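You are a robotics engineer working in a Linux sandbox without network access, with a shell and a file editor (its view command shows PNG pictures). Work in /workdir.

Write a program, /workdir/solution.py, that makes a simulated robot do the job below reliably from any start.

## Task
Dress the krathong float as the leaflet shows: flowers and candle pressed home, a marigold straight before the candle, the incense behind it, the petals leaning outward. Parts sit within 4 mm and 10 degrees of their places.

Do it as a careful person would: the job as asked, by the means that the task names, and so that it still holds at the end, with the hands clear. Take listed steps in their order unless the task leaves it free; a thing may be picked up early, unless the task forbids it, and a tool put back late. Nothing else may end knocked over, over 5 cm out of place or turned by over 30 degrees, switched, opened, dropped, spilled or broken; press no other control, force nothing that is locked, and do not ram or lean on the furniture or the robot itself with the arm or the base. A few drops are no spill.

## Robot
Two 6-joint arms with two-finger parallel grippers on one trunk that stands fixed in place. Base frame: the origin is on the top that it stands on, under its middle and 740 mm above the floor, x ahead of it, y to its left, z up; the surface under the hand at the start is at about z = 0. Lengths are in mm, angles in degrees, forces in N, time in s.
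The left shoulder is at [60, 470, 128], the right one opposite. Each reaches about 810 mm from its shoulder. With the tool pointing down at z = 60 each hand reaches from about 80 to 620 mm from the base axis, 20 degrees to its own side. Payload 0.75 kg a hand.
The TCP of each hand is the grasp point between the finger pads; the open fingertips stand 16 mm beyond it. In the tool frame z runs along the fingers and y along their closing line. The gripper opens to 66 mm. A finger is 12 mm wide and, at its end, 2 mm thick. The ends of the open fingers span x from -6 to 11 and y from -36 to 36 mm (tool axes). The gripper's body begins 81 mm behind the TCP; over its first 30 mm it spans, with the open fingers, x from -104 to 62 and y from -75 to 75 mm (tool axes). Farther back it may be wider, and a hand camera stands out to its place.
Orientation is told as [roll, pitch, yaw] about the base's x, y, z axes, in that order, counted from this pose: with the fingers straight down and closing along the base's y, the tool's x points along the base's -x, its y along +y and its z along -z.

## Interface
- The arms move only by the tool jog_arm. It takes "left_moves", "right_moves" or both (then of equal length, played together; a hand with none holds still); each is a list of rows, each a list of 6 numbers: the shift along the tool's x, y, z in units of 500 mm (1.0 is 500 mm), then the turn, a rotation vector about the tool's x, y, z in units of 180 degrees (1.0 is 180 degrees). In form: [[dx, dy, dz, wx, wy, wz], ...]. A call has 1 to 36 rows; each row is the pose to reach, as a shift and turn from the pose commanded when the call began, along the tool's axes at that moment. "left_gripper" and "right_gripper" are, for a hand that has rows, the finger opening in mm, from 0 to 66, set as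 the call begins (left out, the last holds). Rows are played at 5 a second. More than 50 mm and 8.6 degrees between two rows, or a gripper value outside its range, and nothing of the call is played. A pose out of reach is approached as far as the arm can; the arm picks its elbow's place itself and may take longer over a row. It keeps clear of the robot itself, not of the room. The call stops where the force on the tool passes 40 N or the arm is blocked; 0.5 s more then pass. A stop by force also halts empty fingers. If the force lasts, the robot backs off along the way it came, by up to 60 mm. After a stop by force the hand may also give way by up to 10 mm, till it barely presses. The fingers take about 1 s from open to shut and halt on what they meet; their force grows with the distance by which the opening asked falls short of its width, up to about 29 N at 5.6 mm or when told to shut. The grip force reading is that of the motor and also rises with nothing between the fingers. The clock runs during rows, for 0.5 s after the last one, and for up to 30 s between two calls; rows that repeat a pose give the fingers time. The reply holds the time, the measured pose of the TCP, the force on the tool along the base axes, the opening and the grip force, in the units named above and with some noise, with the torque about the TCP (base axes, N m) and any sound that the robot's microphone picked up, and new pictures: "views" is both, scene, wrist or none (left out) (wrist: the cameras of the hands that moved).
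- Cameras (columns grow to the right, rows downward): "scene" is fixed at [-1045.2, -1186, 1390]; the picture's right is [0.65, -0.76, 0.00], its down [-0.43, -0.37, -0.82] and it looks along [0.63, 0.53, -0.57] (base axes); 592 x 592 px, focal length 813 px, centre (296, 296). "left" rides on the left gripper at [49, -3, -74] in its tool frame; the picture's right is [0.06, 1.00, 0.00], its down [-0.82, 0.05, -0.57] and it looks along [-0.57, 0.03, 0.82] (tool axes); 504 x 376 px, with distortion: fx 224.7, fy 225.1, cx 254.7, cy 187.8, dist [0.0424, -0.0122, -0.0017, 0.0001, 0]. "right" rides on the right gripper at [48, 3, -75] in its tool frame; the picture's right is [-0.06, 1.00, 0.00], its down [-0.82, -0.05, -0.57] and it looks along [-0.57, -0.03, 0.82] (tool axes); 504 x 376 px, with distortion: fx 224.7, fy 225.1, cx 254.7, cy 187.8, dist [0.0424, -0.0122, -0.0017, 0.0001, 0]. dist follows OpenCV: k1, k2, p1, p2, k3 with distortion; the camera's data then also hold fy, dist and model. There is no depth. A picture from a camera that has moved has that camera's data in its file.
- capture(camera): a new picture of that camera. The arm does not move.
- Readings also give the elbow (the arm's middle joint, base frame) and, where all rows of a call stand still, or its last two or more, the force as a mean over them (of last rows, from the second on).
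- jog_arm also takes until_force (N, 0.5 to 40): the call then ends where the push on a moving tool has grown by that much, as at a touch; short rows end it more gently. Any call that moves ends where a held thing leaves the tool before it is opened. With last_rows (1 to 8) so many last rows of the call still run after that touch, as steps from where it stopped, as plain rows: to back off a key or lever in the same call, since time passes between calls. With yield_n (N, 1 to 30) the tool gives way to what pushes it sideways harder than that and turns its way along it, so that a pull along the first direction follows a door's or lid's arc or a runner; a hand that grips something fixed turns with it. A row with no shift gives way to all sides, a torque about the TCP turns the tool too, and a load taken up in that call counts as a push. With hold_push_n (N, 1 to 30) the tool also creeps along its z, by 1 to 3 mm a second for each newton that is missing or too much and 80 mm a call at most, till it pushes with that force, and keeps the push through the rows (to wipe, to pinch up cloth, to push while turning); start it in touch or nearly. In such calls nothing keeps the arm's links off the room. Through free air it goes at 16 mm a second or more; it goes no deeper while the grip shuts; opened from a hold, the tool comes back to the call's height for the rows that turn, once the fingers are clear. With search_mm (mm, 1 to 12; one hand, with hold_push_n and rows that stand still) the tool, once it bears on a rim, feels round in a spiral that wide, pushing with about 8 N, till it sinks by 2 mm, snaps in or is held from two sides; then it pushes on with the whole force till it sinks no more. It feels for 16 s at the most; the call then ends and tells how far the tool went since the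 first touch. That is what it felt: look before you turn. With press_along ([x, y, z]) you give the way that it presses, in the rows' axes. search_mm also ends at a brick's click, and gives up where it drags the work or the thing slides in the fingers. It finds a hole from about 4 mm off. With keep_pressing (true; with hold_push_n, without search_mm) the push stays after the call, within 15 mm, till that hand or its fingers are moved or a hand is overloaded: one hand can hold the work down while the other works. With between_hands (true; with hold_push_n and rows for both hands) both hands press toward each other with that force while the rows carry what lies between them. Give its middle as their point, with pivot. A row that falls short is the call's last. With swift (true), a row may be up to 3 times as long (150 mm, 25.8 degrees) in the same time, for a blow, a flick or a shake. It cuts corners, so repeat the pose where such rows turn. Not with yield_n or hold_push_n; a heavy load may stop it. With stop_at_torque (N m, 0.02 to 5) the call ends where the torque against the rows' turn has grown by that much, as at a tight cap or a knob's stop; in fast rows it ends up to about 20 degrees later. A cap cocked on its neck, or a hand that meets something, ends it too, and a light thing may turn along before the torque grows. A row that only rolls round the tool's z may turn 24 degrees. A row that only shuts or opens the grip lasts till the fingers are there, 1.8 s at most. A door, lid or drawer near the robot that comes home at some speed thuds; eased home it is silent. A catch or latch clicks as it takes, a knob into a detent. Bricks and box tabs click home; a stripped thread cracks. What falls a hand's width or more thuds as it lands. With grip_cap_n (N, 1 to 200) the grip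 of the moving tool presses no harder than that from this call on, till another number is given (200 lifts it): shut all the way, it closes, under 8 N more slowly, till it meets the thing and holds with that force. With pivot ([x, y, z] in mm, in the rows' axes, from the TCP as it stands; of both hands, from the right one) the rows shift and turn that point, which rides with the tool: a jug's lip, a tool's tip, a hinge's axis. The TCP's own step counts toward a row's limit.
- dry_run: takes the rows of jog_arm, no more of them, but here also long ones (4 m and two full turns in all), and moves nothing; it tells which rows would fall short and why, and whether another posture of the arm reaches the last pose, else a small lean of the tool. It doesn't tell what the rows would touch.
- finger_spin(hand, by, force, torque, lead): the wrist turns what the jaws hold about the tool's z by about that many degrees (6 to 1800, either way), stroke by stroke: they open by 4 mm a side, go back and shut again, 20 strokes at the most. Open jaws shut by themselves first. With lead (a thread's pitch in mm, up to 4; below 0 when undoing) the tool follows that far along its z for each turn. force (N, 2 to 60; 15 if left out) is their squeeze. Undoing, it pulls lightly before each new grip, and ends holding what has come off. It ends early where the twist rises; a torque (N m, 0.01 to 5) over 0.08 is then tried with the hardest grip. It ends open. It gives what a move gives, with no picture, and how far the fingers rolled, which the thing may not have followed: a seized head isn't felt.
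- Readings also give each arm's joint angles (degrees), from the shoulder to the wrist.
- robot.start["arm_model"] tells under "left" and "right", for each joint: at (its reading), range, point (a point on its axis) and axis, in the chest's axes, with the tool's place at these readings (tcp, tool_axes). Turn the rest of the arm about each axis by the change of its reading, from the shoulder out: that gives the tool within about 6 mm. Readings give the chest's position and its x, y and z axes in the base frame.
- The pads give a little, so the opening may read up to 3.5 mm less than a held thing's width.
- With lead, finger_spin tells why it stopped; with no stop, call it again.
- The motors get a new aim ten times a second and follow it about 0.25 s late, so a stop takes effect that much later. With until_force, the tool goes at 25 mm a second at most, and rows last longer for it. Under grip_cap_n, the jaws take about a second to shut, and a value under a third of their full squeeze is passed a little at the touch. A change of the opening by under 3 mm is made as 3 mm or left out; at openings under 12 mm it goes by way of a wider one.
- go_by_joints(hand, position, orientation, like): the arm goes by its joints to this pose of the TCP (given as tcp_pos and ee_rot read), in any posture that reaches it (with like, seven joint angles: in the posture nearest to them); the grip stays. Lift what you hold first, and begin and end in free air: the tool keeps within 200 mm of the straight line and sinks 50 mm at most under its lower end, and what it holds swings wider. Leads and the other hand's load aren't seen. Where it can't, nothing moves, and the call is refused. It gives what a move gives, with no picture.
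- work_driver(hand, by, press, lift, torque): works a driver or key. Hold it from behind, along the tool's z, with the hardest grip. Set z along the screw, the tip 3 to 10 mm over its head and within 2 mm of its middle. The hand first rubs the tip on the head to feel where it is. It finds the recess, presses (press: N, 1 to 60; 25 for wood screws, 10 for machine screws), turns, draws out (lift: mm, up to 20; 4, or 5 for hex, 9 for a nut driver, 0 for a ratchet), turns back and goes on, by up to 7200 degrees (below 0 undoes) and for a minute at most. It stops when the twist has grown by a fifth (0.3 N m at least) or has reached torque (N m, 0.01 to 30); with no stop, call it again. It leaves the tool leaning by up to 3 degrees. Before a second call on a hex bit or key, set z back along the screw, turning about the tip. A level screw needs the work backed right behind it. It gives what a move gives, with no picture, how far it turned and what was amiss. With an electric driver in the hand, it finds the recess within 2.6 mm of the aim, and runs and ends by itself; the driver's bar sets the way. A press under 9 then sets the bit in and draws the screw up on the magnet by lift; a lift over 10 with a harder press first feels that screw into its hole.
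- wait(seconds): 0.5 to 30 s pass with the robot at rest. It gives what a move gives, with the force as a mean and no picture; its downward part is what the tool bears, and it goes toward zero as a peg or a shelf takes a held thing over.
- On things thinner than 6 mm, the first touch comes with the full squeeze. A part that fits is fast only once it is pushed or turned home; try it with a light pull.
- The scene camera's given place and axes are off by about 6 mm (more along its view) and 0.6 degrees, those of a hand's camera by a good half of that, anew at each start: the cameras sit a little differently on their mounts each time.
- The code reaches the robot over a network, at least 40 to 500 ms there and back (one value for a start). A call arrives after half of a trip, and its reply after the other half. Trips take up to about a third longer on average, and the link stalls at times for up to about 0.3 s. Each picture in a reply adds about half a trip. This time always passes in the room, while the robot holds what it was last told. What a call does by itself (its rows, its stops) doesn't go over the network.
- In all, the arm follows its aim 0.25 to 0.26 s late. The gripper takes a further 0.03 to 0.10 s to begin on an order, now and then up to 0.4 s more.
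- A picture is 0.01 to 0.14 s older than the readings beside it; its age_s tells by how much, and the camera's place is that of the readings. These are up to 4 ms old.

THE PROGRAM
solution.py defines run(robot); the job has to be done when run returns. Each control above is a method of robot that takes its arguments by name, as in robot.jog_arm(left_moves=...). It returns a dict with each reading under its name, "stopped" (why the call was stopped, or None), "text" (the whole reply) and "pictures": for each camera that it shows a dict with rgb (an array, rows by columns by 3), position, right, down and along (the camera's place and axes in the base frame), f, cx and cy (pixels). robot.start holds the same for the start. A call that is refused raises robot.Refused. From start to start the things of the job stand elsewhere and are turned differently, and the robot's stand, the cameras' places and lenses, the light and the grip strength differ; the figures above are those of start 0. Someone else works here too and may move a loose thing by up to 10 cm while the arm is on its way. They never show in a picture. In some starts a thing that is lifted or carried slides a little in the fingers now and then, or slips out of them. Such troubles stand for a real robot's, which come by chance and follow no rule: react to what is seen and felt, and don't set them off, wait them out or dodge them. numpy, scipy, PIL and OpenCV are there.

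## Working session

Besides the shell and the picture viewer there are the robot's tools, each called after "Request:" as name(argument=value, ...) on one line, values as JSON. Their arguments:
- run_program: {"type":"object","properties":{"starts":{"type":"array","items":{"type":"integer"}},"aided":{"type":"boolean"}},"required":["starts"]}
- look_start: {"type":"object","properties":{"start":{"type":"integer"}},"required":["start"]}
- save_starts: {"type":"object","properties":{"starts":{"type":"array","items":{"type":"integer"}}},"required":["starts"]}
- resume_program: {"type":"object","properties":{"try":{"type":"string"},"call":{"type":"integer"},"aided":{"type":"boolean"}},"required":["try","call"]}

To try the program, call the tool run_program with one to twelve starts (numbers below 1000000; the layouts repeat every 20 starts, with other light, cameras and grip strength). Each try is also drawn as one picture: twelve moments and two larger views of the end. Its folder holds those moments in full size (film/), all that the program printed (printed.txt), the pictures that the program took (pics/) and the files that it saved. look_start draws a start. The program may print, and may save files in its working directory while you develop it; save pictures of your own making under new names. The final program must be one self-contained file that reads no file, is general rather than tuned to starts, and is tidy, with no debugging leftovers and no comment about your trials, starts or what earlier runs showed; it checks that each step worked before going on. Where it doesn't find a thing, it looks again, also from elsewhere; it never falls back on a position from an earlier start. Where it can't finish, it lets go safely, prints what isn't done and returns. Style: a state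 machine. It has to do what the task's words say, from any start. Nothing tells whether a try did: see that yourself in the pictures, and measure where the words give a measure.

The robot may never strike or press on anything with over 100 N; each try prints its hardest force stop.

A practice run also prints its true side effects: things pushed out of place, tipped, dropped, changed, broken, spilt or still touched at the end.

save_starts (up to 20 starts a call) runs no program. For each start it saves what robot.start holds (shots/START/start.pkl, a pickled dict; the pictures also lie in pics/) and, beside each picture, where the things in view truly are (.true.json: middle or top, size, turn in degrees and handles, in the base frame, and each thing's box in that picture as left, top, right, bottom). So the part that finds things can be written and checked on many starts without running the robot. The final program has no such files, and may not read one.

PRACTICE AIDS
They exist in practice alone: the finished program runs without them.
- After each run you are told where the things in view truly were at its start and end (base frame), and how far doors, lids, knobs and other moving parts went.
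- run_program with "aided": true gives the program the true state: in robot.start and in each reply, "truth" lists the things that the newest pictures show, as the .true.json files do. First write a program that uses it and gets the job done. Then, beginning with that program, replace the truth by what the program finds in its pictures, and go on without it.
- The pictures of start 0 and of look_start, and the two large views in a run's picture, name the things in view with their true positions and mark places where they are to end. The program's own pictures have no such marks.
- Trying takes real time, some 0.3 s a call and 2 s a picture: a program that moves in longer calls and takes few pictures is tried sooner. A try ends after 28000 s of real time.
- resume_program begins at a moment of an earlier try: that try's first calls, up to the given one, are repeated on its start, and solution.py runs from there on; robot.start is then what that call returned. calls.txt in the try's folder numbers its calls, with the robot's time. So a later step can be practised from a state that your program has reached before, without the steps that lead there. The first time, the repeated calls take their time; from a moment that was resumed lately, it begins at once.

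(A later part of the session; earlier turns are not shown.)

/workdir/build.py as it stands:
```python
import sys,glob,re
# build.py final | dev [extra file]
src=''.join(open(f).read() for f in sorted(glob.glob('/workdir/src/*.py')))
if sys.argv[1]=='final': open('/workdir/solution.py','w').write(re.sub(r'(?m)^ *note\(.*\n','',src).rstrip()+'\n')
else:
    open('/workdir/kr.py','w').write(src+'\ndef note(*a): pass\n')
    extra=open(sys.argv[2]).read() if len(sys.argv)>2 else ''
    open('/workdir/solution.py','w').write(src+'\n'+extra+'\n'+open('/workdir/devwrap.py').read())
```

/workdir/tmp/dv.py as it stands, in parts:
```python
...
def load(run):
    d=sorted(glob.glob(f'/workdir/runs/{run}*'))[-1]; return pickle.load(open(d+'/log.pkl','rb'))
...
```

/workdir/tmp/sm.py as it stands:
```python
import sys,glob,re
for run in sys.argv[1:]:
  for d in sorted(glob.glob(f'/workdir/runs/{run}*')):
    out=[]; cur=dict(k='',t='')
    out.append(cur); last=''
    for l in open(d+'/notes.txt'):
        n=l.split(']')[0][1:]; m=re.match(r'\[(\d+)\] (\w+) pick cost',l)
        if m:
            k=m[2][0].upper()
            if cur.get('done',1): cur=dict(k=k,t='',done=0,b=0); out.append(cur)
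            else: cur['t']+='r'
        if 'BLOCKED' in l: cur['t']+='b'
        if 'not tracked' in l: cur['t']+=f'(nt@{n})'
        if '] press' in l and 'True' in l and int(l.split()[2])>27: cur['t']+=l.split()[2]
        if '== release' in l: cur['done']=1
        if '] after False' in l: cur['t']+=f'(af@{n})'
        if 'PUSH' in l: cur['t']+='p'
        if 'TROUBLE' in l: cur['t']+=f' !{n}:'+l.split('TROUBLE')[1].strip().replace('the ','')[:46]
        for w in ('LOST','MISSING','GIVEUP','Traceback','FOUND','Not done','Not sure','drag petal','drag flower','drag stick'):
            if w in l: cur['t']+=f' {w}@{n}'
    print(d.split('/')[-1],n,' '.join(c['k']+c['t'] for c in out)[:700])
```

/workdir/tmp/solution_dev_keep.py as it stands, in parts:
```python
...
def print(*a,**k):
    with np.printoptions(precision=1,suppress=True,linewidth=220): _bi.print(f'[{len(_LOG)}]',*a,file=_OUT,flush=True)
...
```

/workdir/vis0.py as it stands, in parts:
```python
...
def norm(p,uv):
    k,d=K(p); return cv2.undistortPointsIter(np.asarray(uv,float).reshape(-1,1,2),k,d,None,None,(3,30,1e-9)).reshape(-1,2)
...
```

Request:
run_program(starts=[702,151,152,153,154,155,157,158,176,199,162,163], aided=true)

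```text
start 702: the program ran to its end; ended at 863 s after 550 calls; force stops 0; side effects: none; picture: runs/065_start702/film.png
truly, at the start (base frame, mm): banana trunk slice middle [270.0, 68.0, 18.0], turned 80.0 degrees; folded leaf petal middle [181.0, 343.0, 50.0], turned -101.0 degrees; folded leaf petal middle [165.0, 254.0, 50.0], turned -101.0 degrees; folded leaf petal middle [239.0, 332.0, 50.0], turned -101.0 degrees; folded leaf petal middle [222.0, 243.0, 50.0], turned -101.0 degrees; folded leaf petal middle [296.0, 321.0, 50.0], turned -101.0 degrees; folded leaf petal middle [279.0, 233.0, 50.0], turned -101.0 degrees; folded leaf petal middle [353.0, 311.0, 50.0], turned -101.0 degrees; folded leaf petal middle [336.0, 222.0, 50.0], turned -101.0 degrees; incense stick middle [259.0, -296.0, 74.0], turned -67.0 degrees; incense stick middle [305.0, -277.0, 74.0], turned -67.0 degrees; incense stick middle [351.0, -257.0, 74.0], turned -67.0 degrees; marigold flower middle [258.0, -122.0, 28.0], turned -89.0 degrees; globe amaranth flower middle [259.0, -177.0, 27.0], turned -89.0 degrees; marigold flower middle [313.0, -121.0, 28.0], turned -89.0 degrees; globe amaranth flower middle [314.0, -176.0, 27.0], turned -89.0 degrees
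truly, at the end (base frame, mm): banana trunk slice middle [214.0, 84.0, 18.0], turned 68.0 degrees; folded leaf petal middle [214.0, -3.0, 60.0], turned 0.0 degrees; folded leaf petal middle [275.0, 22.0, 60.0], turned 45.0 degrees; folded leaf petal middle [153.0, 22.0, 60.0], turned -45.0 degrees; folded leaf petal middle [127.0, 84.0, 60.0], turned -90.0 degrees; folded leaf petal middle [153.0, 145.0, 60.0], turned -135.0 degrees; folded leaf petal middle [301.0, 84.0, 60.0], turned 90.0 degrees; folded leaf petal middle [214.0, 171.0, 60.0], turned -180.0 degrees; folded leaf petal middle [275.0, 145.0, 60.0], turned 135.0 degrees; incense stick middle [193.0, 73.0, 84.0], turned 97.0 degrees; incense stick middle [200.0, 91.0, 84.0], turned 59.0 degrees; incense stick middle [207.0, 102.0, 84.0], turned 45.0 degrees; marigold flower middle [234.0, 133.0, 38.0], turned 171.0 degrees; globe amaranth flower middle [234.0, 35.0, 37.0], turned 130.0 degrees; marigold flower middle [165.0, 104.0, 38.0], turned 77.0 degrees; globe amaranth flower middle [263.0, 104.0, 37.0], turned 100.0 degrees
[549] == choose
[549] == finish

start 151: the program ran to its end; ended at 1083 s after 612 calls; force stops 0; side effects: none; picture: runs/065_start151/film.png
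truly, at the start (base frame, mm): banana trunk slice middle [365.0, 4.0, 18.0], turned -77.0 degrees; folded leaf petal middle [261.0, 366.0, 50.0], turned -109.0 degrees; folded leaf petal middle [231.0, 281.0, 50.0], turned -109.0 degrees; folded leaf petal middle [315.0, 347.0, 50.0], turned -109.0 degrees; folded leaf petal middle [285.0, 262.0, 50.0], turned -109.0 degrees; folded leaf petal middle [370.0, 327.0, 50.0], turned -109.0 degrees; folded leaf petal middle [340.0, 242.0, 50.0], turned -109.0 degrees; folded leaf petal middle [425.0, 308.0, 50.0], turned -109.0 degrees; folded leaf petal middle [395.0, 223.0, 50.0], turned -109.0 degrees; incense stick middle [323.0, -354.0, 74.0], turned -96.0 degrees; incense stick middle [373.0, -359.0, 74.0], turned -96.0 degrees; marigold flower middle [167.0, -167.0, 28.0], turned -92.0 degrees; globe amaranth flower middle [165.0, -222.0, 27.0], turned -92.0 degrees; marigold flower middle [222.0, -170.0, 28.0], turned -92.0 degrees; globe amaranth flower middle [220.0, -225.0, 27.0], turned -92.0 degrees; marigold flower middle [277.0, -172.0, 28.0], turned -92.0 degrees
truly, at the end (base frame, mm): banana trunk slice middle [207.0, 90.0, 18.0], turned -86.0 degrees; folded leaf petal middle [181.0, 8.0, 60.0], turned -18.0 degrees; folded leaf petal middle [246.0, 13.0, 60.0], turned 27.0 degrees; folded leaf petal middle [130.0, 51.0, 60.0], turned -63.0 degrees; folded leaf petal middle [125.0, 117.0, 60.0], turned -108.0 degrees; folded leaf petal middle [290.0, 63.0, 60.0], turned 72.0 degrees; folded leaf petal middle [285.0, 129.0, 60.0], turned 117.0 degrees; folded leaf petal middle [168.0, 168.0, 60.0], turned -153.0 degrees; folded leaf petal middle [235.0, 173.0, 60.0], turned 162.0 degrees;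 incense stick middle [216.0, 106.0, 84.0], turned 142.0 degrees; incense stick middle [224.0, 95.0, 84.0], turned 92.0 degrees; incense stick middle [223.0, 77.0, 84.0], turned 57.0 degrees; marigold flower middle [260.0, 94.0, 38.0], turned 104.0 degrees; globe amaranth flower middle [167.0, 125.0, 37.0], turned 66.0 degrees; marigold flower middle [154.0, 86.0, 38.0], turned -123.0 degrees; globe amaranth flower middle [173.0, 50.0, 37.0], turned -61.0 degrees
[611] == choose
[611] == finish

start 152: the program ran to its end; ended at 866 s after 544 calls; force stops 0; side effects: none; picture: runs/065_start152/film.png
truly, at the start (base frame, mm): banana trunk slice middle [404.0, 121.0, 18.0], turned 151.0 degrees; folded leaf petal middle [269.0, 394.0, 50.0], turned -87.0 degrees; folded leaf petal middle [327.0, 397.0, 50.0], turned -87.0 degrees; folded leaf petal middle [331.0, 307.0, 50.0], turned -87.0 degrees; folded leaf petal middle [385.0, 400.0, 50.0], turned -87.0 degrees; folded leaf petal middle [389.0, 310.0, 50.0], turned -87.0 degrees; folded leaf petal middle [443.0, 402.0, 50.0], turned -87.0 degrees; folded leaf petal middle [447.0, 313.0, 50.0], turned -87.0 degrees; incense stick middle [237.0, -242.0, 74.0], turned -89.0 degrees; incense stick middle [287.0, -241.0, 74.0], turned -89.0 degrees; incense stick middle [337.0, -241.0, 74.0], turned -89.0 degrees; marigold flower middle [296.0, -73.0, 28.0], turned -80.0 degrees; globe amaranth flower middle [305.0, -127.0, 27.0], turned -80.0 degrees; marigold flower middle [350.0, -63.0, 28.0], turned -80.0 degrees; globe amaranth flower middle [359.0, -117.0, 27.0], turned -80.0 degrees; marigold flower middle [404.0, -54.0, 28.0], turned -80.0 degrees
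truly, at the end (base frame, mm): banana trunk slice middle [241.0, 108.0, 18.0], turned 138.0 degrees; folded leaf petal middle [212.0, 26.0, 60.0], turned -19.0 degrees; folded leaf petal middle [322.0, 79.0, 60.0], turned 71.0 degrees; folded leaf petal middle [162.0, 70.0, 60.0], turned -64.0 degrees; folded leaf petal middle [159.0, 136.0, 60.0], turned -109.0 degrees; folded leaf petal middle [279.0, 30.0, 60.0], turned 26.0 degrees; folded leaf petal middle [319.0, 145.0, 60.0], turned 116.0 degrees; folded leaf petal middle [270.0, 189.0, 60.0], turned 161.0 degrees; folded leaf petal middle [204.0, 186.0, 60.0], turned -154.0 degrees; incense stick middle [224.0, 95.0, 84.0], turned 120.0 degrees; incense stick middle [222.0, 111.0, 84.0], turned 68.0 degrees; incense stick middle [247.0, 83.0, 84.0], turned 150.0 degrees; marigold flower middle [201.0, 143.0, 38.0], turned -23.0 degrees; globe amaranth flower middle [293.0, 111.0, 37.0], turned 153.0 degrees; marigold flower middle [276.0, 147.0, 38.0], turned -50.0 degrees; globe amaranth flower middle [238.0, 161.0, 37.0], turned -69.0 degrees
[543] == choose
[543] == finish

start 153: the program ran to its end; ended at 937 s after 547 calls; force stops 0; side effects: none; picture: runs/065_start153/film.png
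truly, at the start (base frame, mm): banana trunk slice middle [321.0, 42.0, 18.0], turned -29.0 degrees; folded leaf petal middle [239.0, 386.0, 50.0], turned -118.0 degrees; folded leaf petal middle [196.0, 307.0, 50.0], turned -118.0 degrees; folded leaf petal middle [290.0, 359.0, 50.0], turned -118.0 degrees; folded leaf petal middle [248.0, 279.0, 50.0], turned -118.0 degrees; folded leaf petal middle [341.0, 332.0, 50.0], turned -118.0 degrees; folded leaf petal middle [299.0, 252.0, 50.0], turned -118.0 degrees; folded leaf petal middle [392.0, 304.0, 50.0], turned -118.0 degrees; folded leaf petal middle [350.0, 225.0, 50.0], turned -118.0 degrees; incense stick middle [385.0, -346.0, 74.0], turned -83.0 degrees; incense stick middle [435.0, -340.0, 74.0], turned -83.0 degrees; incense stick middle [484.0, -334.0, 74.0], turned -83.0 degrees; marigold flower middle [257.0, -175.0, 28.0], turned -92.0 degrees; globe amaranth flower middle [255.0, -230.0, 27.0], turned -92.0 degrees; marigold flower middle [312.0, -177.0, 28.0], turned -92.0 degrees; globe amaranth flower middle [310.0, -232.0, 27.0], turned -92.0 degrees
truly, at the end (base frame, mm): banana trunk slice middle [238.0, 114.0, 18.0], turned -31.0 degrees; folded leaf petal middle [227.0, 28.0, 60.0], turned -8.0 degrees; folded leaf petal middle [169.0, 61.0, 60.0], turned -53.0 degrees; folded leaf petal middle [291.0, 44.0, 60.0], turned 37.0 degrees; folded leaf petal middle [152.0, 125.0, 60.0], turned -98.0 degrees; folded leaf petal middle [308.0, 165.0, 60.0], turned 127.0 degrees; folded leaf petal middle [324.0, 101.0, 60.0], turned 82.0 degrees; folded leaf petal middle [251.0, 199.0, 60.0], turned 172.0 degrees; folded leaf petal middle [187.0, 183.0, 60.0], turned -143.0 degrees;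 incense stick middle [227.0, 130.0, 84.0], turned 0.0 degrees; incense stick middle [252.0, 130.0, 84.0], turned 150.0 degrees; incense stick middle [262.0, 118.0, 84.0], turned 49.0 degrees; marigold flower middle [265.0, 159.0, 38.0], turned -144.0 degrees; globe amaranth flower middle [187.0, 100.0, 37.0], turned 122.0 degrees; marigold flower middle [284.0, 87.0, 38.0], turned -113.0 degrees; globe amaranth flower middle [290.0, 127.0, 37.0], turned 84.0 degrees
[545] == choose
[545] == finish

start 154: the program ran to its end; ended at 1104 s after 565 calls; force stops 0; side effects: none; picture: runs/065_start154/film.png
truly, at the start (base frame, mm): banana trunk slice middle [255.0, 78.0, 18.0], turned 104.0 degrees; folded leaf petal middle [205.0, 431.0, 50.0], turned -106.0 degrees; folded leaf petal middle [180.0, 344.0, 50.0], turned -106.0 degrees; folded leaf petal middle [261.0, 414.0, 50.0], turned -106.0 degrees; folded leaf petal middle [236.0, 328.0, 50.0], turned -106.0 degrees; folded leaf petal middle [317.0, 398.0, 50.0], turned -106.0 degrees; folded leaf petal middle [292.0, 312.0, 50.0], turned -106.0 degrees; folded leaf petal middle [372.0, 382.0, 50.0], turned -106.0 degrees; folded leaf petal middle [347.0, 296.0, 50.0], turned -106.0 degrees; incense stick middle [275.0, -270.0, 74.0], turned -99.0 degrees; incense stick middle [324.0, -277.0, 74.0], turned -99.0 degrees; incense stick middle [374.0, -285.0, 74.0], turned -99.0 degrees; marigold flower middle [264.0, -72.0, 28.0], turned -95.0 degrees; globe amaranth flower middle [260.0, -127.0, 27.0], turned -95.0 degrees; marigold flower middle [319.0, -77.0, 28.0], turned -95.0 degrees; globe amaranth flower middle [315.0, -132.0, 27.0], turned -95.0 degrees
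truly, at the end (base frame, mm): banana trunk slice middle [213.0, 103.0, 18.0], turned 98.0 degrees; folded leaf petal middle [190.0, 19.0, 60.0], turned -15.0 degrees; folded leaf petal middle [138.0, 59.0, 60.0], turned -60.0 degrees; folded leaf petal middle [256.0, 28.0, 60.0], turned 30.0 degrees; folded leaf petal middle [129.0, 125.0, 60.0], turned -105.0 degrees; folded leaf petal middle [288.0, 147.0, 60.0], turned 120.0 degrees; folded leaf petal middle [297.0, 81.0, 60.0], turned 75.0 degrees; folded leaf petal middle [236.0, 187.0, 60.0], turned 165.0 degrees; folded leaf petal middle [170.0, 178.0, 60.0], turned -150.0 degrees; incense stick middle [205.0, 87.0, 84.0], turned -154.0 degrees; incense stick middle [193.0, 104.0, 84.0], turned 165.0 degrees; incense stick middle [201.0, 116.0, 84.0], turned 165.0 degrees; marigold flower middle [206.0, 156.0, 38.0], turned -159.0 degrees; globe amaranth flower middle [245.0, 145.0, 37.0], turned -150.0 degrees; marigold flower middle [161.0, 96.0, 38.0], turned 51.0 degrees; globe amaranth flower middle [181.0, 61.0, 37.0], turned -49.0 degrees
[563] == choose
[563] == finish

start 155: the program ran to its end; ended at 1138 s after 606 calls; force stops 0; side effects: none; picture: runs/065_start155/film.png
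truly, at the start (base frame, mm): banana trunk slice middle [216.0, 136.0, 18.0], turned 109.0 degrees; folded leaf petal middle [194.0, 407.0, 50.0], turned -84.0 degrees; folded leaf petal middle [204.0, 318.0, 50.0], turned -84.0 degrees; folded leaf petal middle [252.0, 414.0, 50.0], turned -84.0 degrees; folded leaf petal middle [261.0, 324.0, 50.0], turned -84.0 degrees; folded leaf petal middle [309.0, 420.0, 50.0], turned -84.0 degrees; folded leaf petal middle [319.0, 330.0, 50.0], turned -84.0 degrees; folded leaf petal middle [367.0, 426.0, 50.0], turned -84.0 degrees; folded leaf petal middle [377.0, 337.0, 50.0], turned -84.0 degrees; incense stick middle [225.0, -247.0, 74.0], turned -73.0 degrees; incense stick middle [273.0, -232.0, 74.0], turned -73.0 degrees; incense stick middle [321.0, -217.0, 74.0], turned -73.0 degrees; marigold flower middle [182.0, -50.0, 28.0], turned -83.0 degrees; globe amaranth flower middle [189.0, -104.0, 27.0], turned -83.0 degrees; marigold flower middle [237.0, -43.0, 28.0], turned -83.0 degrees; globe amaranth flower middle [243.0, -98.0, 27.0], turned -83.0 degrees
truly, at the end (base frame, mm): banana trunk slice middle [233.0, 81.0, 18.0], turned 110.0 degrees; folded leaf petal middle [229.0, -6.0, 60.0], turned -2.0 degrees; folded leaf petal middle [291.0, 17.0, 60.0], turned 43.0 degrees; folded leaf petal middle [169.0, 22.0, 60.0], turned -47.0 degrees; folded leaf petal middle [320.0, 77.0, 60.0], turned 88.0 degrees; folded leaf petal middle [146.0, 84.0, 60.0], turned -92.0 degrees; folded leaf petal middle [297.0, 139.0, 60.0], turned 133.0 degrees; folded leaf petal middle [174.0, 145.0, 60.0], turned -137.0 degrees; folded leaf petal middle [236.0, 168.0, 60.0], turned 178.0 degrees; incense stick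 middle [229.0, 64.0, 84.0], turned -149.0 degrees; incense stick middle [212.0, 72.0, 84.0], turned -153.0 degrees; incense stick middle [216.0, 97.0, 84.0], turned 150.0 degrees; marigold flower middle [215.0, 131.0, 38.0], turned -172.0 degrees; globe amaranth flower middle [255.0, 129.0, 37.0], turned -146.0 degrees; marigold flower middle [183.0, 63.0, 38.0], turned 62.0 degrees; globe amaranth flower middle [211.0, 33.0, 37.0], turned -38.0 degrees
[604] == choose
[604] == finish

start 157: the program ran to its end; ended at 1156 s after 597 calls; force stops 0; side effects: none; picture: runs/065_start157/film.png
truly, at the start (base frame, mm): banana trunk slice middle [299.0, 20.0, 18.0], turned -117.0 degrees; folded leaf petal middle [312.0, 302.0, 50.0], turned -68.0 degrees; folded leaf petal middle [346.0, 219.0, 50.0], turned -68.0 degrees; folded leaf petal middle [366.0, 324.0, 50.0], turned -68.0 degrees; folded leaf petal middle [400.0, 240.0, 50.0], turned -68.0 degrees; folded leaf petal middle [420.0, 345.0, 50.0], turned -68.0 degrees; folded leaf petal middle [453.0, 262.0, 50.0], turned -68.0 degrees; folded leaf petal middle [474.0, 367.0, 50.0], turned -68.0 degrees; folded leaf petal middle [507.0, 284.0, 50.0], turned -68.0 degrees; incense stick middle [363.0, -314.0, 74.0], turned -115.0 degrees; incense stick middle [408.0, -336.0, 74.0], turned -115.0 degrees; incense stick middle [453.0, -357.0, 74.0], turned -115.0 degrees; marigold flower middle [203.0, -153.0, 28.0], turned -90.0 degrees; globe amaranth flower middle [203.0, -208.0, 27.0], turned -90.0 degrees; marigold flower middle [258.0, -153.0, 28.0], turned -90.0 degrees; globe amaranth flower middle [258.0, -208.0, 27.0], turned -90.0 degrees
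truly, at the end (base frame, mm): banana trunk slice middle [224.0, 104.0, 18.0], turned -119.0 degrees; folded leaf petal middle [156.0, 50.0, 60.0], turned -52.0 degrees; folded leaf petal middle [278.0, 36.0, 60.0], turned 38.0 degrees; folded leaf petal middle [138.0, 113.0, 60.0], turned -97.0 degrees; folded leaf petal middle [310.0, 94.0, 60.0], turned 83.0 degrees; folded leaf petal middle [292.0, 158.0, 60.0], turned 128.0 degrees; folded leaf petal middle [170.0, 172.0, 60.0], turned -142.0 degrees; folded leaf petal middle [235.0, 190.0, 60.0], turned 173.0 degrees; folded leaf petal middle [215.0, 18.0, 60.0], turned -7.0 degrees; incense stick middle [240.0, 113.0, 84.0], turned 113.0 degrees; incense stick middle [237.0, 95.0, 84.0], turned 68.0 degrees; incense stick middle [228.0, 79.0, 84.0], turned -127.0 degrees; marigold flower middle [178.0, 130.0, 38.0], turned -108.0 degrees; globe amaranth flower middle [275.0, 119.0, 37.0], turned 173.0 degrees; marigold flower middle [198.0, 58.0, 38.0], turned 8.0 degrees; globe amaranth flower middle [239.0, 53.0, 37.0], turned 5.0 degrees
[595] == choose
[595] == finish

start 158: the program ran to its end; ended at 926 s after 609 calls; force stops 0; side effects: none; picture: runs/065_start158/film.png
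truly, at the start (base frame, mm): banana trunk slice middle [193.0, 91.0, 18.0], turned -69.0 degrees; folded leaf petal middle [182.0, 396.0, 50.0], turned -84.0 degrees; folded leaf petal middle [240.0, 402.0, 50.0], turned -84.0 degrees; folded leaf petal middle [249.0, 313.0, 50.0], turned -84.0 degrees; folded leaf petal middle [298.0, 408.0, 50.0], turned -84.0 degrees; folded leaf petal middle [307.0, 318.0, 50.0], turned -84.0 degrees; folded leaf petal middle [355.0, 414.0, 50.0], turned -84.0 degrees; folded leaf petal middle [364.0, 324.0, 50.0], turned -84.0 degrees; incense stick middle [192.0, -291.0, 74.0], turned -127.0 degrees; incense stick middle [232.0, -321.0, 74.0], turned -127.0 degrees; incense stick middle [272.0, -351.0, 74.0], turned -127.0 degrees; marigold flower middle [162.0, -81.0, 28.0], turned -88.0 degrees; globe amaranth flower middle [165.0, -136.0, 27.0], turned -88.0 degrees; marigold flower middle [217.0, -79.0, 28.0], turned -88.0 degrees; globe amaranth flower middle [220.0, -134.0, 27.0], turned -88.0 degrees; marigold flower middle [272.0, -77.0, 28.0], turned -88.0 degrees
truly, at the end (base frame, mm): banana trunk slice middle [239.0, 116.0, 18.0], turned -60.0 degrees; folded leaf petal middle [187.0, 46.0, 60.0], turned -37.0 degrees; folded leaf petal middle [153.0, 103.0, 60.0], turned -82.0 degrees; folded leaf petal middle [251.0, 30.0, 60.0], turned 8.0 degrees; folded leaf petal middle [170.0, 169.0, 60.0], turned -127.0 degrees; folded leaf petal middle [309.0, 63.0, 60.0], turned 53.0 degrees; folded leaf petal middle [228.0, 202.0, 60.0], turned -172.0 degrees; folded leaf petal middle [325.0, 128.0, 60.0], turned 98.0 degrees; folded leaf petal middle [292.0, 185.0, 60.0], turned 143.0 degrees; incense stick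 middle [240.0, 134.0, 84.0], turned -7.0 degrees; incense stick middle [256.0, 129.0, 84.0], turned 67.0 degrees; incense stick middle [261.0, 108.0, 84.0], turned 69.0 degrees; marigold flower middle [213.0, 161.0, 38.0], turned -136.0 degrees; globe amaranth flower middle [291.0, 102.0, 37.0], turned -121.0 degrees; marigold flower middle [266.0, 70.0, 38.0], turned -71.0 degrees; globe amaranth flower middle [188.0, 129.0, 37.0], turned 4.0 degrees
[607] == choose
[607] == finish

start 176: the program ran to its end; ended at 923 s after 569 calls; force stops 0; side effects: none; picture: runs/065_start176/film.png
truly, at the start (base frame, mm): banana trunk slice middle [230.0, -2.0, 18.0], turned -7.0 degrees; folded leaf petal middle [284.0, 389.0, 50.0], turned -115.0 degrees; folded leaf petal middle [247.0, 308.0, 50.0], turned -115.0 degrees; folded leaf petal middle [337.0, 365.0, 50.0], turned -115.0 degrees; folded leaf petal middle [299.0, 283.0, 50.0], turned -115.0 degrees; folded leaf petal middle [390.0, 340.0, 50.0], turned -115.0 degrees; folded leaf petal middle [352.0, 259.0, 50.0], turned -115.0 degrees; folded leaf petal middle [404.0, 234.0, 50.0], turned -115.0 degrees; incense stick middle [377.0, -355.0, 74.0], turned -100.0 degrees; incense stick middle [426.0, -364.0, 74.0], turned -100.0 degrees; incense stick middle [476.0, -372.0, 74.0], turned -100.0 degrees; marigold flower middle [190.0, -173.0, 28.0], turned -79.0 degrees; globe amaranth flower middle [200.0, -227.0, 27.0], turned -79.0 degrees; marigold flower middle [244.0, -163.0, 28.0], turned -79.0 degrees; globe amaranth flower middle [254.0, -217.0, 27.0], turned -79.0 degrees; marigold flower middle [298.0, -153.0, 28.0], turned -79.0 degrees
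truly, at the end (base frame, mm): banana trunk slice middle [197.0, 91.0, 18.0], turned -18.0 degrees; folded leaf petal middle [204.0, 5.0, 60.0], turned 4.0 degrees; folded leaf petal middle [140.0, 26.0, 60.0], turned -41.0 degrees; folded leaf petal middle [263.0, 35.0, 60.0], turned 49.0 degrees; folded leaf petal middle [131.0, 148.0, 60.0], turned -131.0 degrees; folded leaf petal middle [111.0, 85.0, 60.0], turned -86.0 degrees; folded leaf petal middle [190.0, 178.0, 60.0], turned -176.0 degrees; folded leaf petal middle [284.0, 98.0, 60.0], turned 94.0 degrees; folded leaf petal middle [254.0, 157.0, 60.0], turned 139.0 degrees; incense stick middle [214.0, 97.0, 84.0], turned 138.0 degrees; incense stick middle [200.0, 110.0, 84.0], turned -56.0 degrees; incense stick middle [188.0, 108.0, 84.0], turned -175.0 degrees; marigold flower middle [214.0, 142.0, 38.0], turned -169.0 degrees; globe amaranth flower middle [150.0, 67.0, 37.0], turned 101.0 degrees; marigold flower middle [181.0, 41.0, 38.0], turned 19.0 degrees; globe amaranth flower middle [221.0, 44.0, 37.0], turned 135.0 degrees
[568] == choose
[568] == finish

start 199: the program ran to its end; ended at 1121 s after 621 calls; force stops 0; side effects: none; picture: runs/065_start199/film.png
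truly, at the start (base frame, mm): banana trunk slice middle [360.0, 90.0, 18.0], turned -121.0 degrees; folded leaf petal middle [244.0, 347.0, 50.0], turned -69.0 degrees; folded leaf petal middle [276.0, 263.0, 50.0], turned -69.0 degrees; folded leaf petal middle [298.0, 368.0, 50.0], turned -69.0 degrees; folded leaf petal middle [330.0, 284.0, 50.0], turned -69.0 degrees; folded leaf petal middle [352.0, 389.0, 50.0], turned -69.0 degrees; folded leaf petal middle [384.0, 305.0, 50.0], turned -69.0 degrees; folded leaf petal middle [411.0, 397.0, 28.0], turned -68.0 degrees; folded leaf petal middle [438.0, 326.0, 50.0], turned -69.0 degrees; incense stick middle [350.0, -291.0, 74.0], turned -71.0 degrees; incense stick middle [397.0, -275.0, 74.0], turned -71.0 degrees; marigold flower middle [223.0, -119.0, 28.0], turned -87.0 degrees; globe amaranth flower middle [226.0, -174.0, 27.0], turned -87.0 degrees; marigold flower middle [277.0, -116.0, 28.0], turned -87.0 degrees; globe amaranth flower middle [280.0, -171.0, 27.0], turned -87.0 degrees; marigold flower middle [332.0, -113.0, 28.0], turned -87.0 degrees
truly, at the end (base frame, mm): banana trunk slice middle [240.0, 108.0, 18.0], turned -107.0 degrees; folded leaf petal middle [247.0, 21.0, 60.0], turned 5.0 degrees; folded leaf petal middle [185.0, 41.0, 60.0], turned -40.0 degrees; folded leaf petal middle [173.0, 163.0, 60.0], turned -130.0 degrees; folded leaf petal middle [154.0, 100.0, 60.0], turned -85.0 degrees; folded leaf petal middle [296.0, 174.0, 60.0], turned 140.0 degrees; folded leaf petal middle [327.0, 115.0, 60.0], turned 95.0 degrees; folded leaf petal middle [307.0, 53.0, 60.0], turned 50.0 degrees; folded leaf petal middle [233.0, 194.0, 60.0], turned -175.0 degrees; incense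 stick middle [260.0, 99.0, 84.0], turned -132.0 degrees; incense stick middle [254.0, 119.0, 84.0], turned -69.0 degrees; incense stick middle [242.0, 88.0, 84.0], turned -100.0 degrees; marigold flower middle [256.0, 158.0, 38.0], turned -136.0 degrees; globe amaranth flower middle [287.0, 132.0, 37.0], turned -103.0 degrees; marigold flower middle [224.0, 57.0, 38.0], turned 83.0 degrees; globe amaranth flower middle [265.0, 61.0, 37.0], turned 15.0 degrees
[620] == choose
[620] == finish

start 162: the program ran to its end; ended at 950 s after 577 calls; force stops 0; side effects: none; picture: runs/065_start162/film.png
truly, at the start (base frame, mm): banana trunk slice middle [270.0, 68.0, 18.0], turned 80.0 degrees; folded leaf petal middle [181.0, 343.0, 50.0], turned -101.0 degrees; folded leaf petal middle [165.0, 254.0, 50.0], turned -101.0 degrees; folded leaf petal middle [239.0, 332.0, 50.0], turned -101.0 degrees; folded leaf petal middle [222.0, 243.0, 50.0], turned -101.0 degrees; folded leaf petal middle [296.0, 321.0, 50.0], turned -101.0 degrees; folded leaf petal middle [279.0, 233.0, 50.0], turned -101.0 degrees; folded leaf petal middle [353.0, 311.0, 50.0], turned -101.0 degrees; folded leaf petal middle [336.0, 222.0, 50.0], turned -101.0 degrees; incense stick middle [259.0, -296.0, 74.0], turned -67.0 degrees; incense stick middle [305.0, -277.0, 74.0], turned -67.0 degrees; incense stick middle [351.0, -257.0, 74.0], turned -67.0 degrees; marigold flower middle [258.0, -122.0, 28.0], turned -89.0 degrees; globe amaranth flower middle [259.0, -177.0, 27.0], turned -89.0 degrees; marigold flower middle [313.0, -121.0, 28.0], turned -89.0 degrees; globe amaranth flower middle [314.0, -176.0, 27.0], turned -89.0 degrees
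truly, at the end (base frame, mm): banana trunk slice middle [205.0, 87.0, 18.0], turned 67.0 degrees; folded leaf petal middle [204.0, 0.0, 60.0], turned 0.0 degrees; folded leaf petal middle [266.0, 26.0, 60.0], turned 45.0 degrees; folded leaf petal middle [143.0, 26.0, 60.0], turned -45.0 degrees; folded leaf petal middle [118.0, 87.0, 60.0], turned -90.0 degrees; folded leaf petal middle [292.0, 87.0, 60.0], turned 90.0 degrees; folded leaf petal middle [143.0, 148.0, 60.0], turned -135.0 degrees; folded leaf petal middle [205.0, 174.0, 60.0], turned 180.0 degrees; folded leaf petal middle [267.0, 148.0, 60.0], turned 135.0 degrees; incense stick middle [187.0, 78.0, 84.0], turned 98.0 degrees; incense stick middle [183.0, 95.0, 84.0], turned 75.0 degrees; incense stick middle [197.0, 110.0, 84.0], turned 45.0 degrees; marigold flower middle [225.0, 136.0, 38.0], turned 171.0 degrees; globe amaranth flower middle [225.0, 38.0, 37.0], turned 89.0 degrees; marigold flower middle [156.0, 107.0, 38.0], turned 77.0 degrees; globe amaranth flower middle [254.0, 107.0, 37.0], turned 92.0 degrees
[576] == choose
[576] == finish

start 163: the program ran to its end; ended at 1033 s after 591 calls; force stops 0; side effects: none; picture: runs/065_start163/film.png
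truly, at the start (base frame, mm): banana trunk slice middle [201.0, 23.0, 18.0], turned 131.0 degrees; folded leaf petal middle [147.0, 294.0, 50.0], turned -73.0 degrees; folded leaf petal middle [173.0, 208.0, 50.0], turned -73.0 degrees; folded leaf petal middle [203.0, 311.0, 50.0], turned -73.0 degrees; folded leaf petal middle [229.0, 225.0, 50.0], turned -73.0 degrees; folded leaf petal middle [258.0, 328.0, 50.0], turned -73.0 degrees; folded leaf petal middle [284.0, 241.0, 50.0], turned -73.0 degrees; folded leaf petal middle [314.0, 344.0, 50.0], turned -73.0 degrees; folded leaf petal middle [340.0, 258.0, 50.0], turned -73.0 degrees; incense stick middle [269.0, -354.0, 74.0], turned -91.0 degrees; incense stick middle [319.0, -355.0, 74.0], turned -91.0 degrees; incense stick middle [369.0, -356.0, 74.0], turned -91.0 degrees; marigold flower middle [141.0, -176.0, 28.0], turned -89.0 degrees; globe amaranth flower middle [141.0, -231.0, 27.0], turned -89.0 degrees; marigold flower middle [196.0, -175.0, 28.0], turned -89.0 degrees; globe amaranth flower middle [196.0, -230.0, 27.0], turned -89.0 degrees
truly, at the end (base frame, mm): banana trunk slice middle [217.0, 86.0, 18.0], turned 115.0 degrees; folded leaf petal middle [159.0, 22.0, 60.0], turned -43.0 degrees; folded leaf petal middle [154.0, 145.0, 60.0], turned -133.0 degrees; folded leaf petal middle [281.0, 27.0, 60.0], turned 47.0 degrees; folded leaf petal middle [222.0, -1.0, 60.0], turned 2.0 degrees; folded leaf petal middle [131.0, 83.0, 60.0], turned -88.0 degrees; folded leaf petal middle [304.0, 89.0, 60.0], turned 92.0 degrees; folded leaf petal middle [214.0, 173.0, 60.0], turned -178.0 degrees; folded leaf petal middle [276.0, 150.0, 60.0], turned 137.0 degrees; incense stick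 middle [218.0, 66.0, 84.0], turned -116.0 degrees; incense stick middle [200.0, 75.0, 84.0], turned -152.0 degrees; incense stick middle [203.0, 97.0, 84.0], turned -162.0 degrees; marigold flower middle [195.0, 134.0, 38.0], turned -144.0 degrees; globe amaranth flower middle [267.0, 68.0, 37.0], turned -126.0 degrees; marigold flower middle [240.0, 38.0, 38.0], turned 64.0 degrees; globe amaranth flower middle [168.0, 104.0, 37.0], turned -11.0 degrees
[590] == choose
[590] == finish
```

```bash
cd /workdir/tmp && python sm.py 065
cat > fin.py <<'EOF'
# fin.py RUN: for a dev run, the worst truth error of every part in the slice frame, from all late views; snaps heard
import sys,glob,pickle,numpy as np
def R(a): a=np.radians(a); return np.array([[np.cos(a),-np.sin(a)],[np.sin(a),np.cos(a)]])
for d in sorted(glob.glob(f'/workdir/runs/{sys.argv[1]}*')):
    L=pickle.load(open(d+'/log.pkl','rb'))
    snaps=sum(e.get('text','').count('snap') for e in L)
    fmax=max(np.linalg.norm(e[k]) for e in L for k in ('left_contact_force','right_contact_force') if k in e)
    names={x['name'] for e in L for x in e.get('truth',[])}
    seen={}
    for e in [e for e in L if e.get('truth') and e['call']=='capture'][-30:]:
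        t=e['truth']; s=[x for x in t if 'slice' in x['name']]
        if not s: continue
        s=s[0]
        for x in t:
            p=R(-s['yaw'])@(np.array(x['centre'][:2])-s['centre'][:2])
            if np.linalg.norm(p)>100 or x is s or x['centre'][2]>88: continue
            a=np.degrees(np.arctan2(p[1],p[0]))
            if 'flower' in x['name']: k=round(a/45)%8; seen[x['name'][0],k]=(np.linalg.norm(p-R(45*k)@[53,0]),x['centre'][2],x['tilt'])
            if 'candle' in x['name']: seen['c',0]=(np.linalg.norm(p-[0,-13]),x['centre'][2],x['tilt'])
    print(d[-8:],'snaps',snaps,'Fmax',round(fmax),' '.join(f'{k[0]}{k[1]}:{v[0]:.1f}/{v[1]:.0f}/{v[2]}' for k,v in sorted(seen.items())))
print(names)
EOF
python fin.py 065
```

```text
065_start151 611  M M M M A A A A C I Ibbbb Ib P P P P P P P P
065_start152 543  M M M M A A A A C I I I P P P P P P P P
065_start153 545  M M M M A A A A C I I I P P P P P P P P
065_start154 563  M M M M A A A A C I I I P P P P P Pb P P drag petal@532r
065_start155 604  M M M M A A A A C I I Ibbbb P P Pb P P P P P drag petal@573r
065_start157 595  M M M M A A A A C Ibbbb I I P P P P P P P P
065_start158 607  M M M M A A A A Cb I Ibbb I P P P P P P P P drag petal@574r
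065_start162 576  M M M M A A A A C I I Ibb P P P P P P P P
065_start163 590  M M31 M M A A A A C Ibbb Ib I P P P P P P P P
065_start176 568  M35 M M M31 A A A A Cb I I Ib P P P P P P P P
065_start199 620  M M M M A A A A C Ib Ib Ibb FOUND@396 P P P P P P P
065_start702 549  M35 M M M A A A A C I I I P P P P P P P P
start151 snaps 9 Fmax 25 g5:0.2/37/0 g7:0.8/37/0 m2:0.3/38/0 m6:0.3/38/0
start152 snaps 9 Fmax 26 g5:1.0/37/0 g7:0.2/37/0 m0:0.8/38/0 m6:0.6/38/0
start153 snaps 9 Fmax 26 g1:0.6/37/0 g5:1.3/37/0 m0:0.6/38/0 m2:0.5/38/0
start154 snaps 9 Fmax 28 g3:0.3/37/0 g7:0.3/37/0 m0:0.6/38/0 m2:0.6/38/0
start155 snaps 9 Fmax 28 g3:0.4/37/0 g7:0.4/37/0 m0:0.2/38/0 m2:0.2/38/0
start157 snaps 9 Fmax 23 g1:0.4/37/0 g3:0.4/37/0 m0:0.5/38/0 m6:0.5/38/0
start158 snaps 9 Fmax 27 g1:0.9/37/0 g5:0.7/37/0 m0:0.5/38/0 m2:0.5/38/0 m4:1.0/38/0
start162 snaps 9 Fmax 27 g5:0.2/37/0 g7:0.2/37/0 m0:0.7/38/0 m2:0.7/38/0
start163 snaps 9 Fmax 33 g1:0.8/37/0 g5:0.2/37/0 m0:0.4/38/0 m4:0.6/38/0 m6:0.4/38/0
start176 snaps 9 Fmax 32 g5:0.2/37/0 g7:0.2/37/0 m0:0.6/38/0 m2:0.9/38/0 m6:0.6/38/0
start199 snaps 9 Fmax 26 g1:0.2/37/0 g3:0.9/37/0 m0:0.6/38/0 m4:0.8/38/0 m6:0.6/38/0
start702 snaps 9 Fmax 30 g5:0.7/37/0 g7:0.7/37/0 m0:0.2/38/0 m2:0.2/38/0
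{'globe amaranth flower', 'folded leaf petal', 'incense stick', 'banana trunk slice', 'marigold flower'}
```

```bash
cd /workdir && python build.py final && python tmp/lint.py; cp solution.py tmp/final_v2.py; diff tmp/final_v1.py tmp/final_v2.py
```

```text
unused local ends 791 {'frame'}
unused local axes 861 {'view'}
undefined set()
long [] words []
1118c1118,1122
<         """The rim and the open holes and slots are where the fit expects them, and no other turn fits better."""
---
>         """The rim and the open holes and slots are where the fit expects them, and no other turn fits better.
> 
>         Seen from close by, parts cover each other, so it takes more to doubt a slice that has stayed in place.
>         """
>         stayed = self.pose is not None and length(difference(fit.pose, self.pose)) < 8
1130c1134
<                 and (wanted & ~dark).sum() <= wanted.sum() // 6 and max(turned) < turned[0] + 1.5)
---
>                 and (wanted & ~dark).sum() <= wanted.sum() // 6 and max(turned) < turned[0] + (3 if stayed else 1.5))
1513a1518
>         self.alarms = 0             # how often the slice has seemed gone, for this part, without having moved
1642c1647,1650
<         """Find the slice in a new view, and the held part too where its point shows well."""
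---
>         """Find the slice in a new view, and the held part too where its point shows well.
> 
>         After two false alarms, a view that shows the slice too poorly is passed over.
>         """
1647c1655,1656
<         if not self.slice.track(hand, view):
---
>         if not self.slice.track(hand, view) and self.alarms < 2:
>             self.alarms += 1
1697a1707
>         self.alarms = 0
2028a2039
>         before = self.slice.pose
2029a2041,2042
>         if length(difference(self.slice.pose, before)) > 8:
>             self.alarms = 0
```

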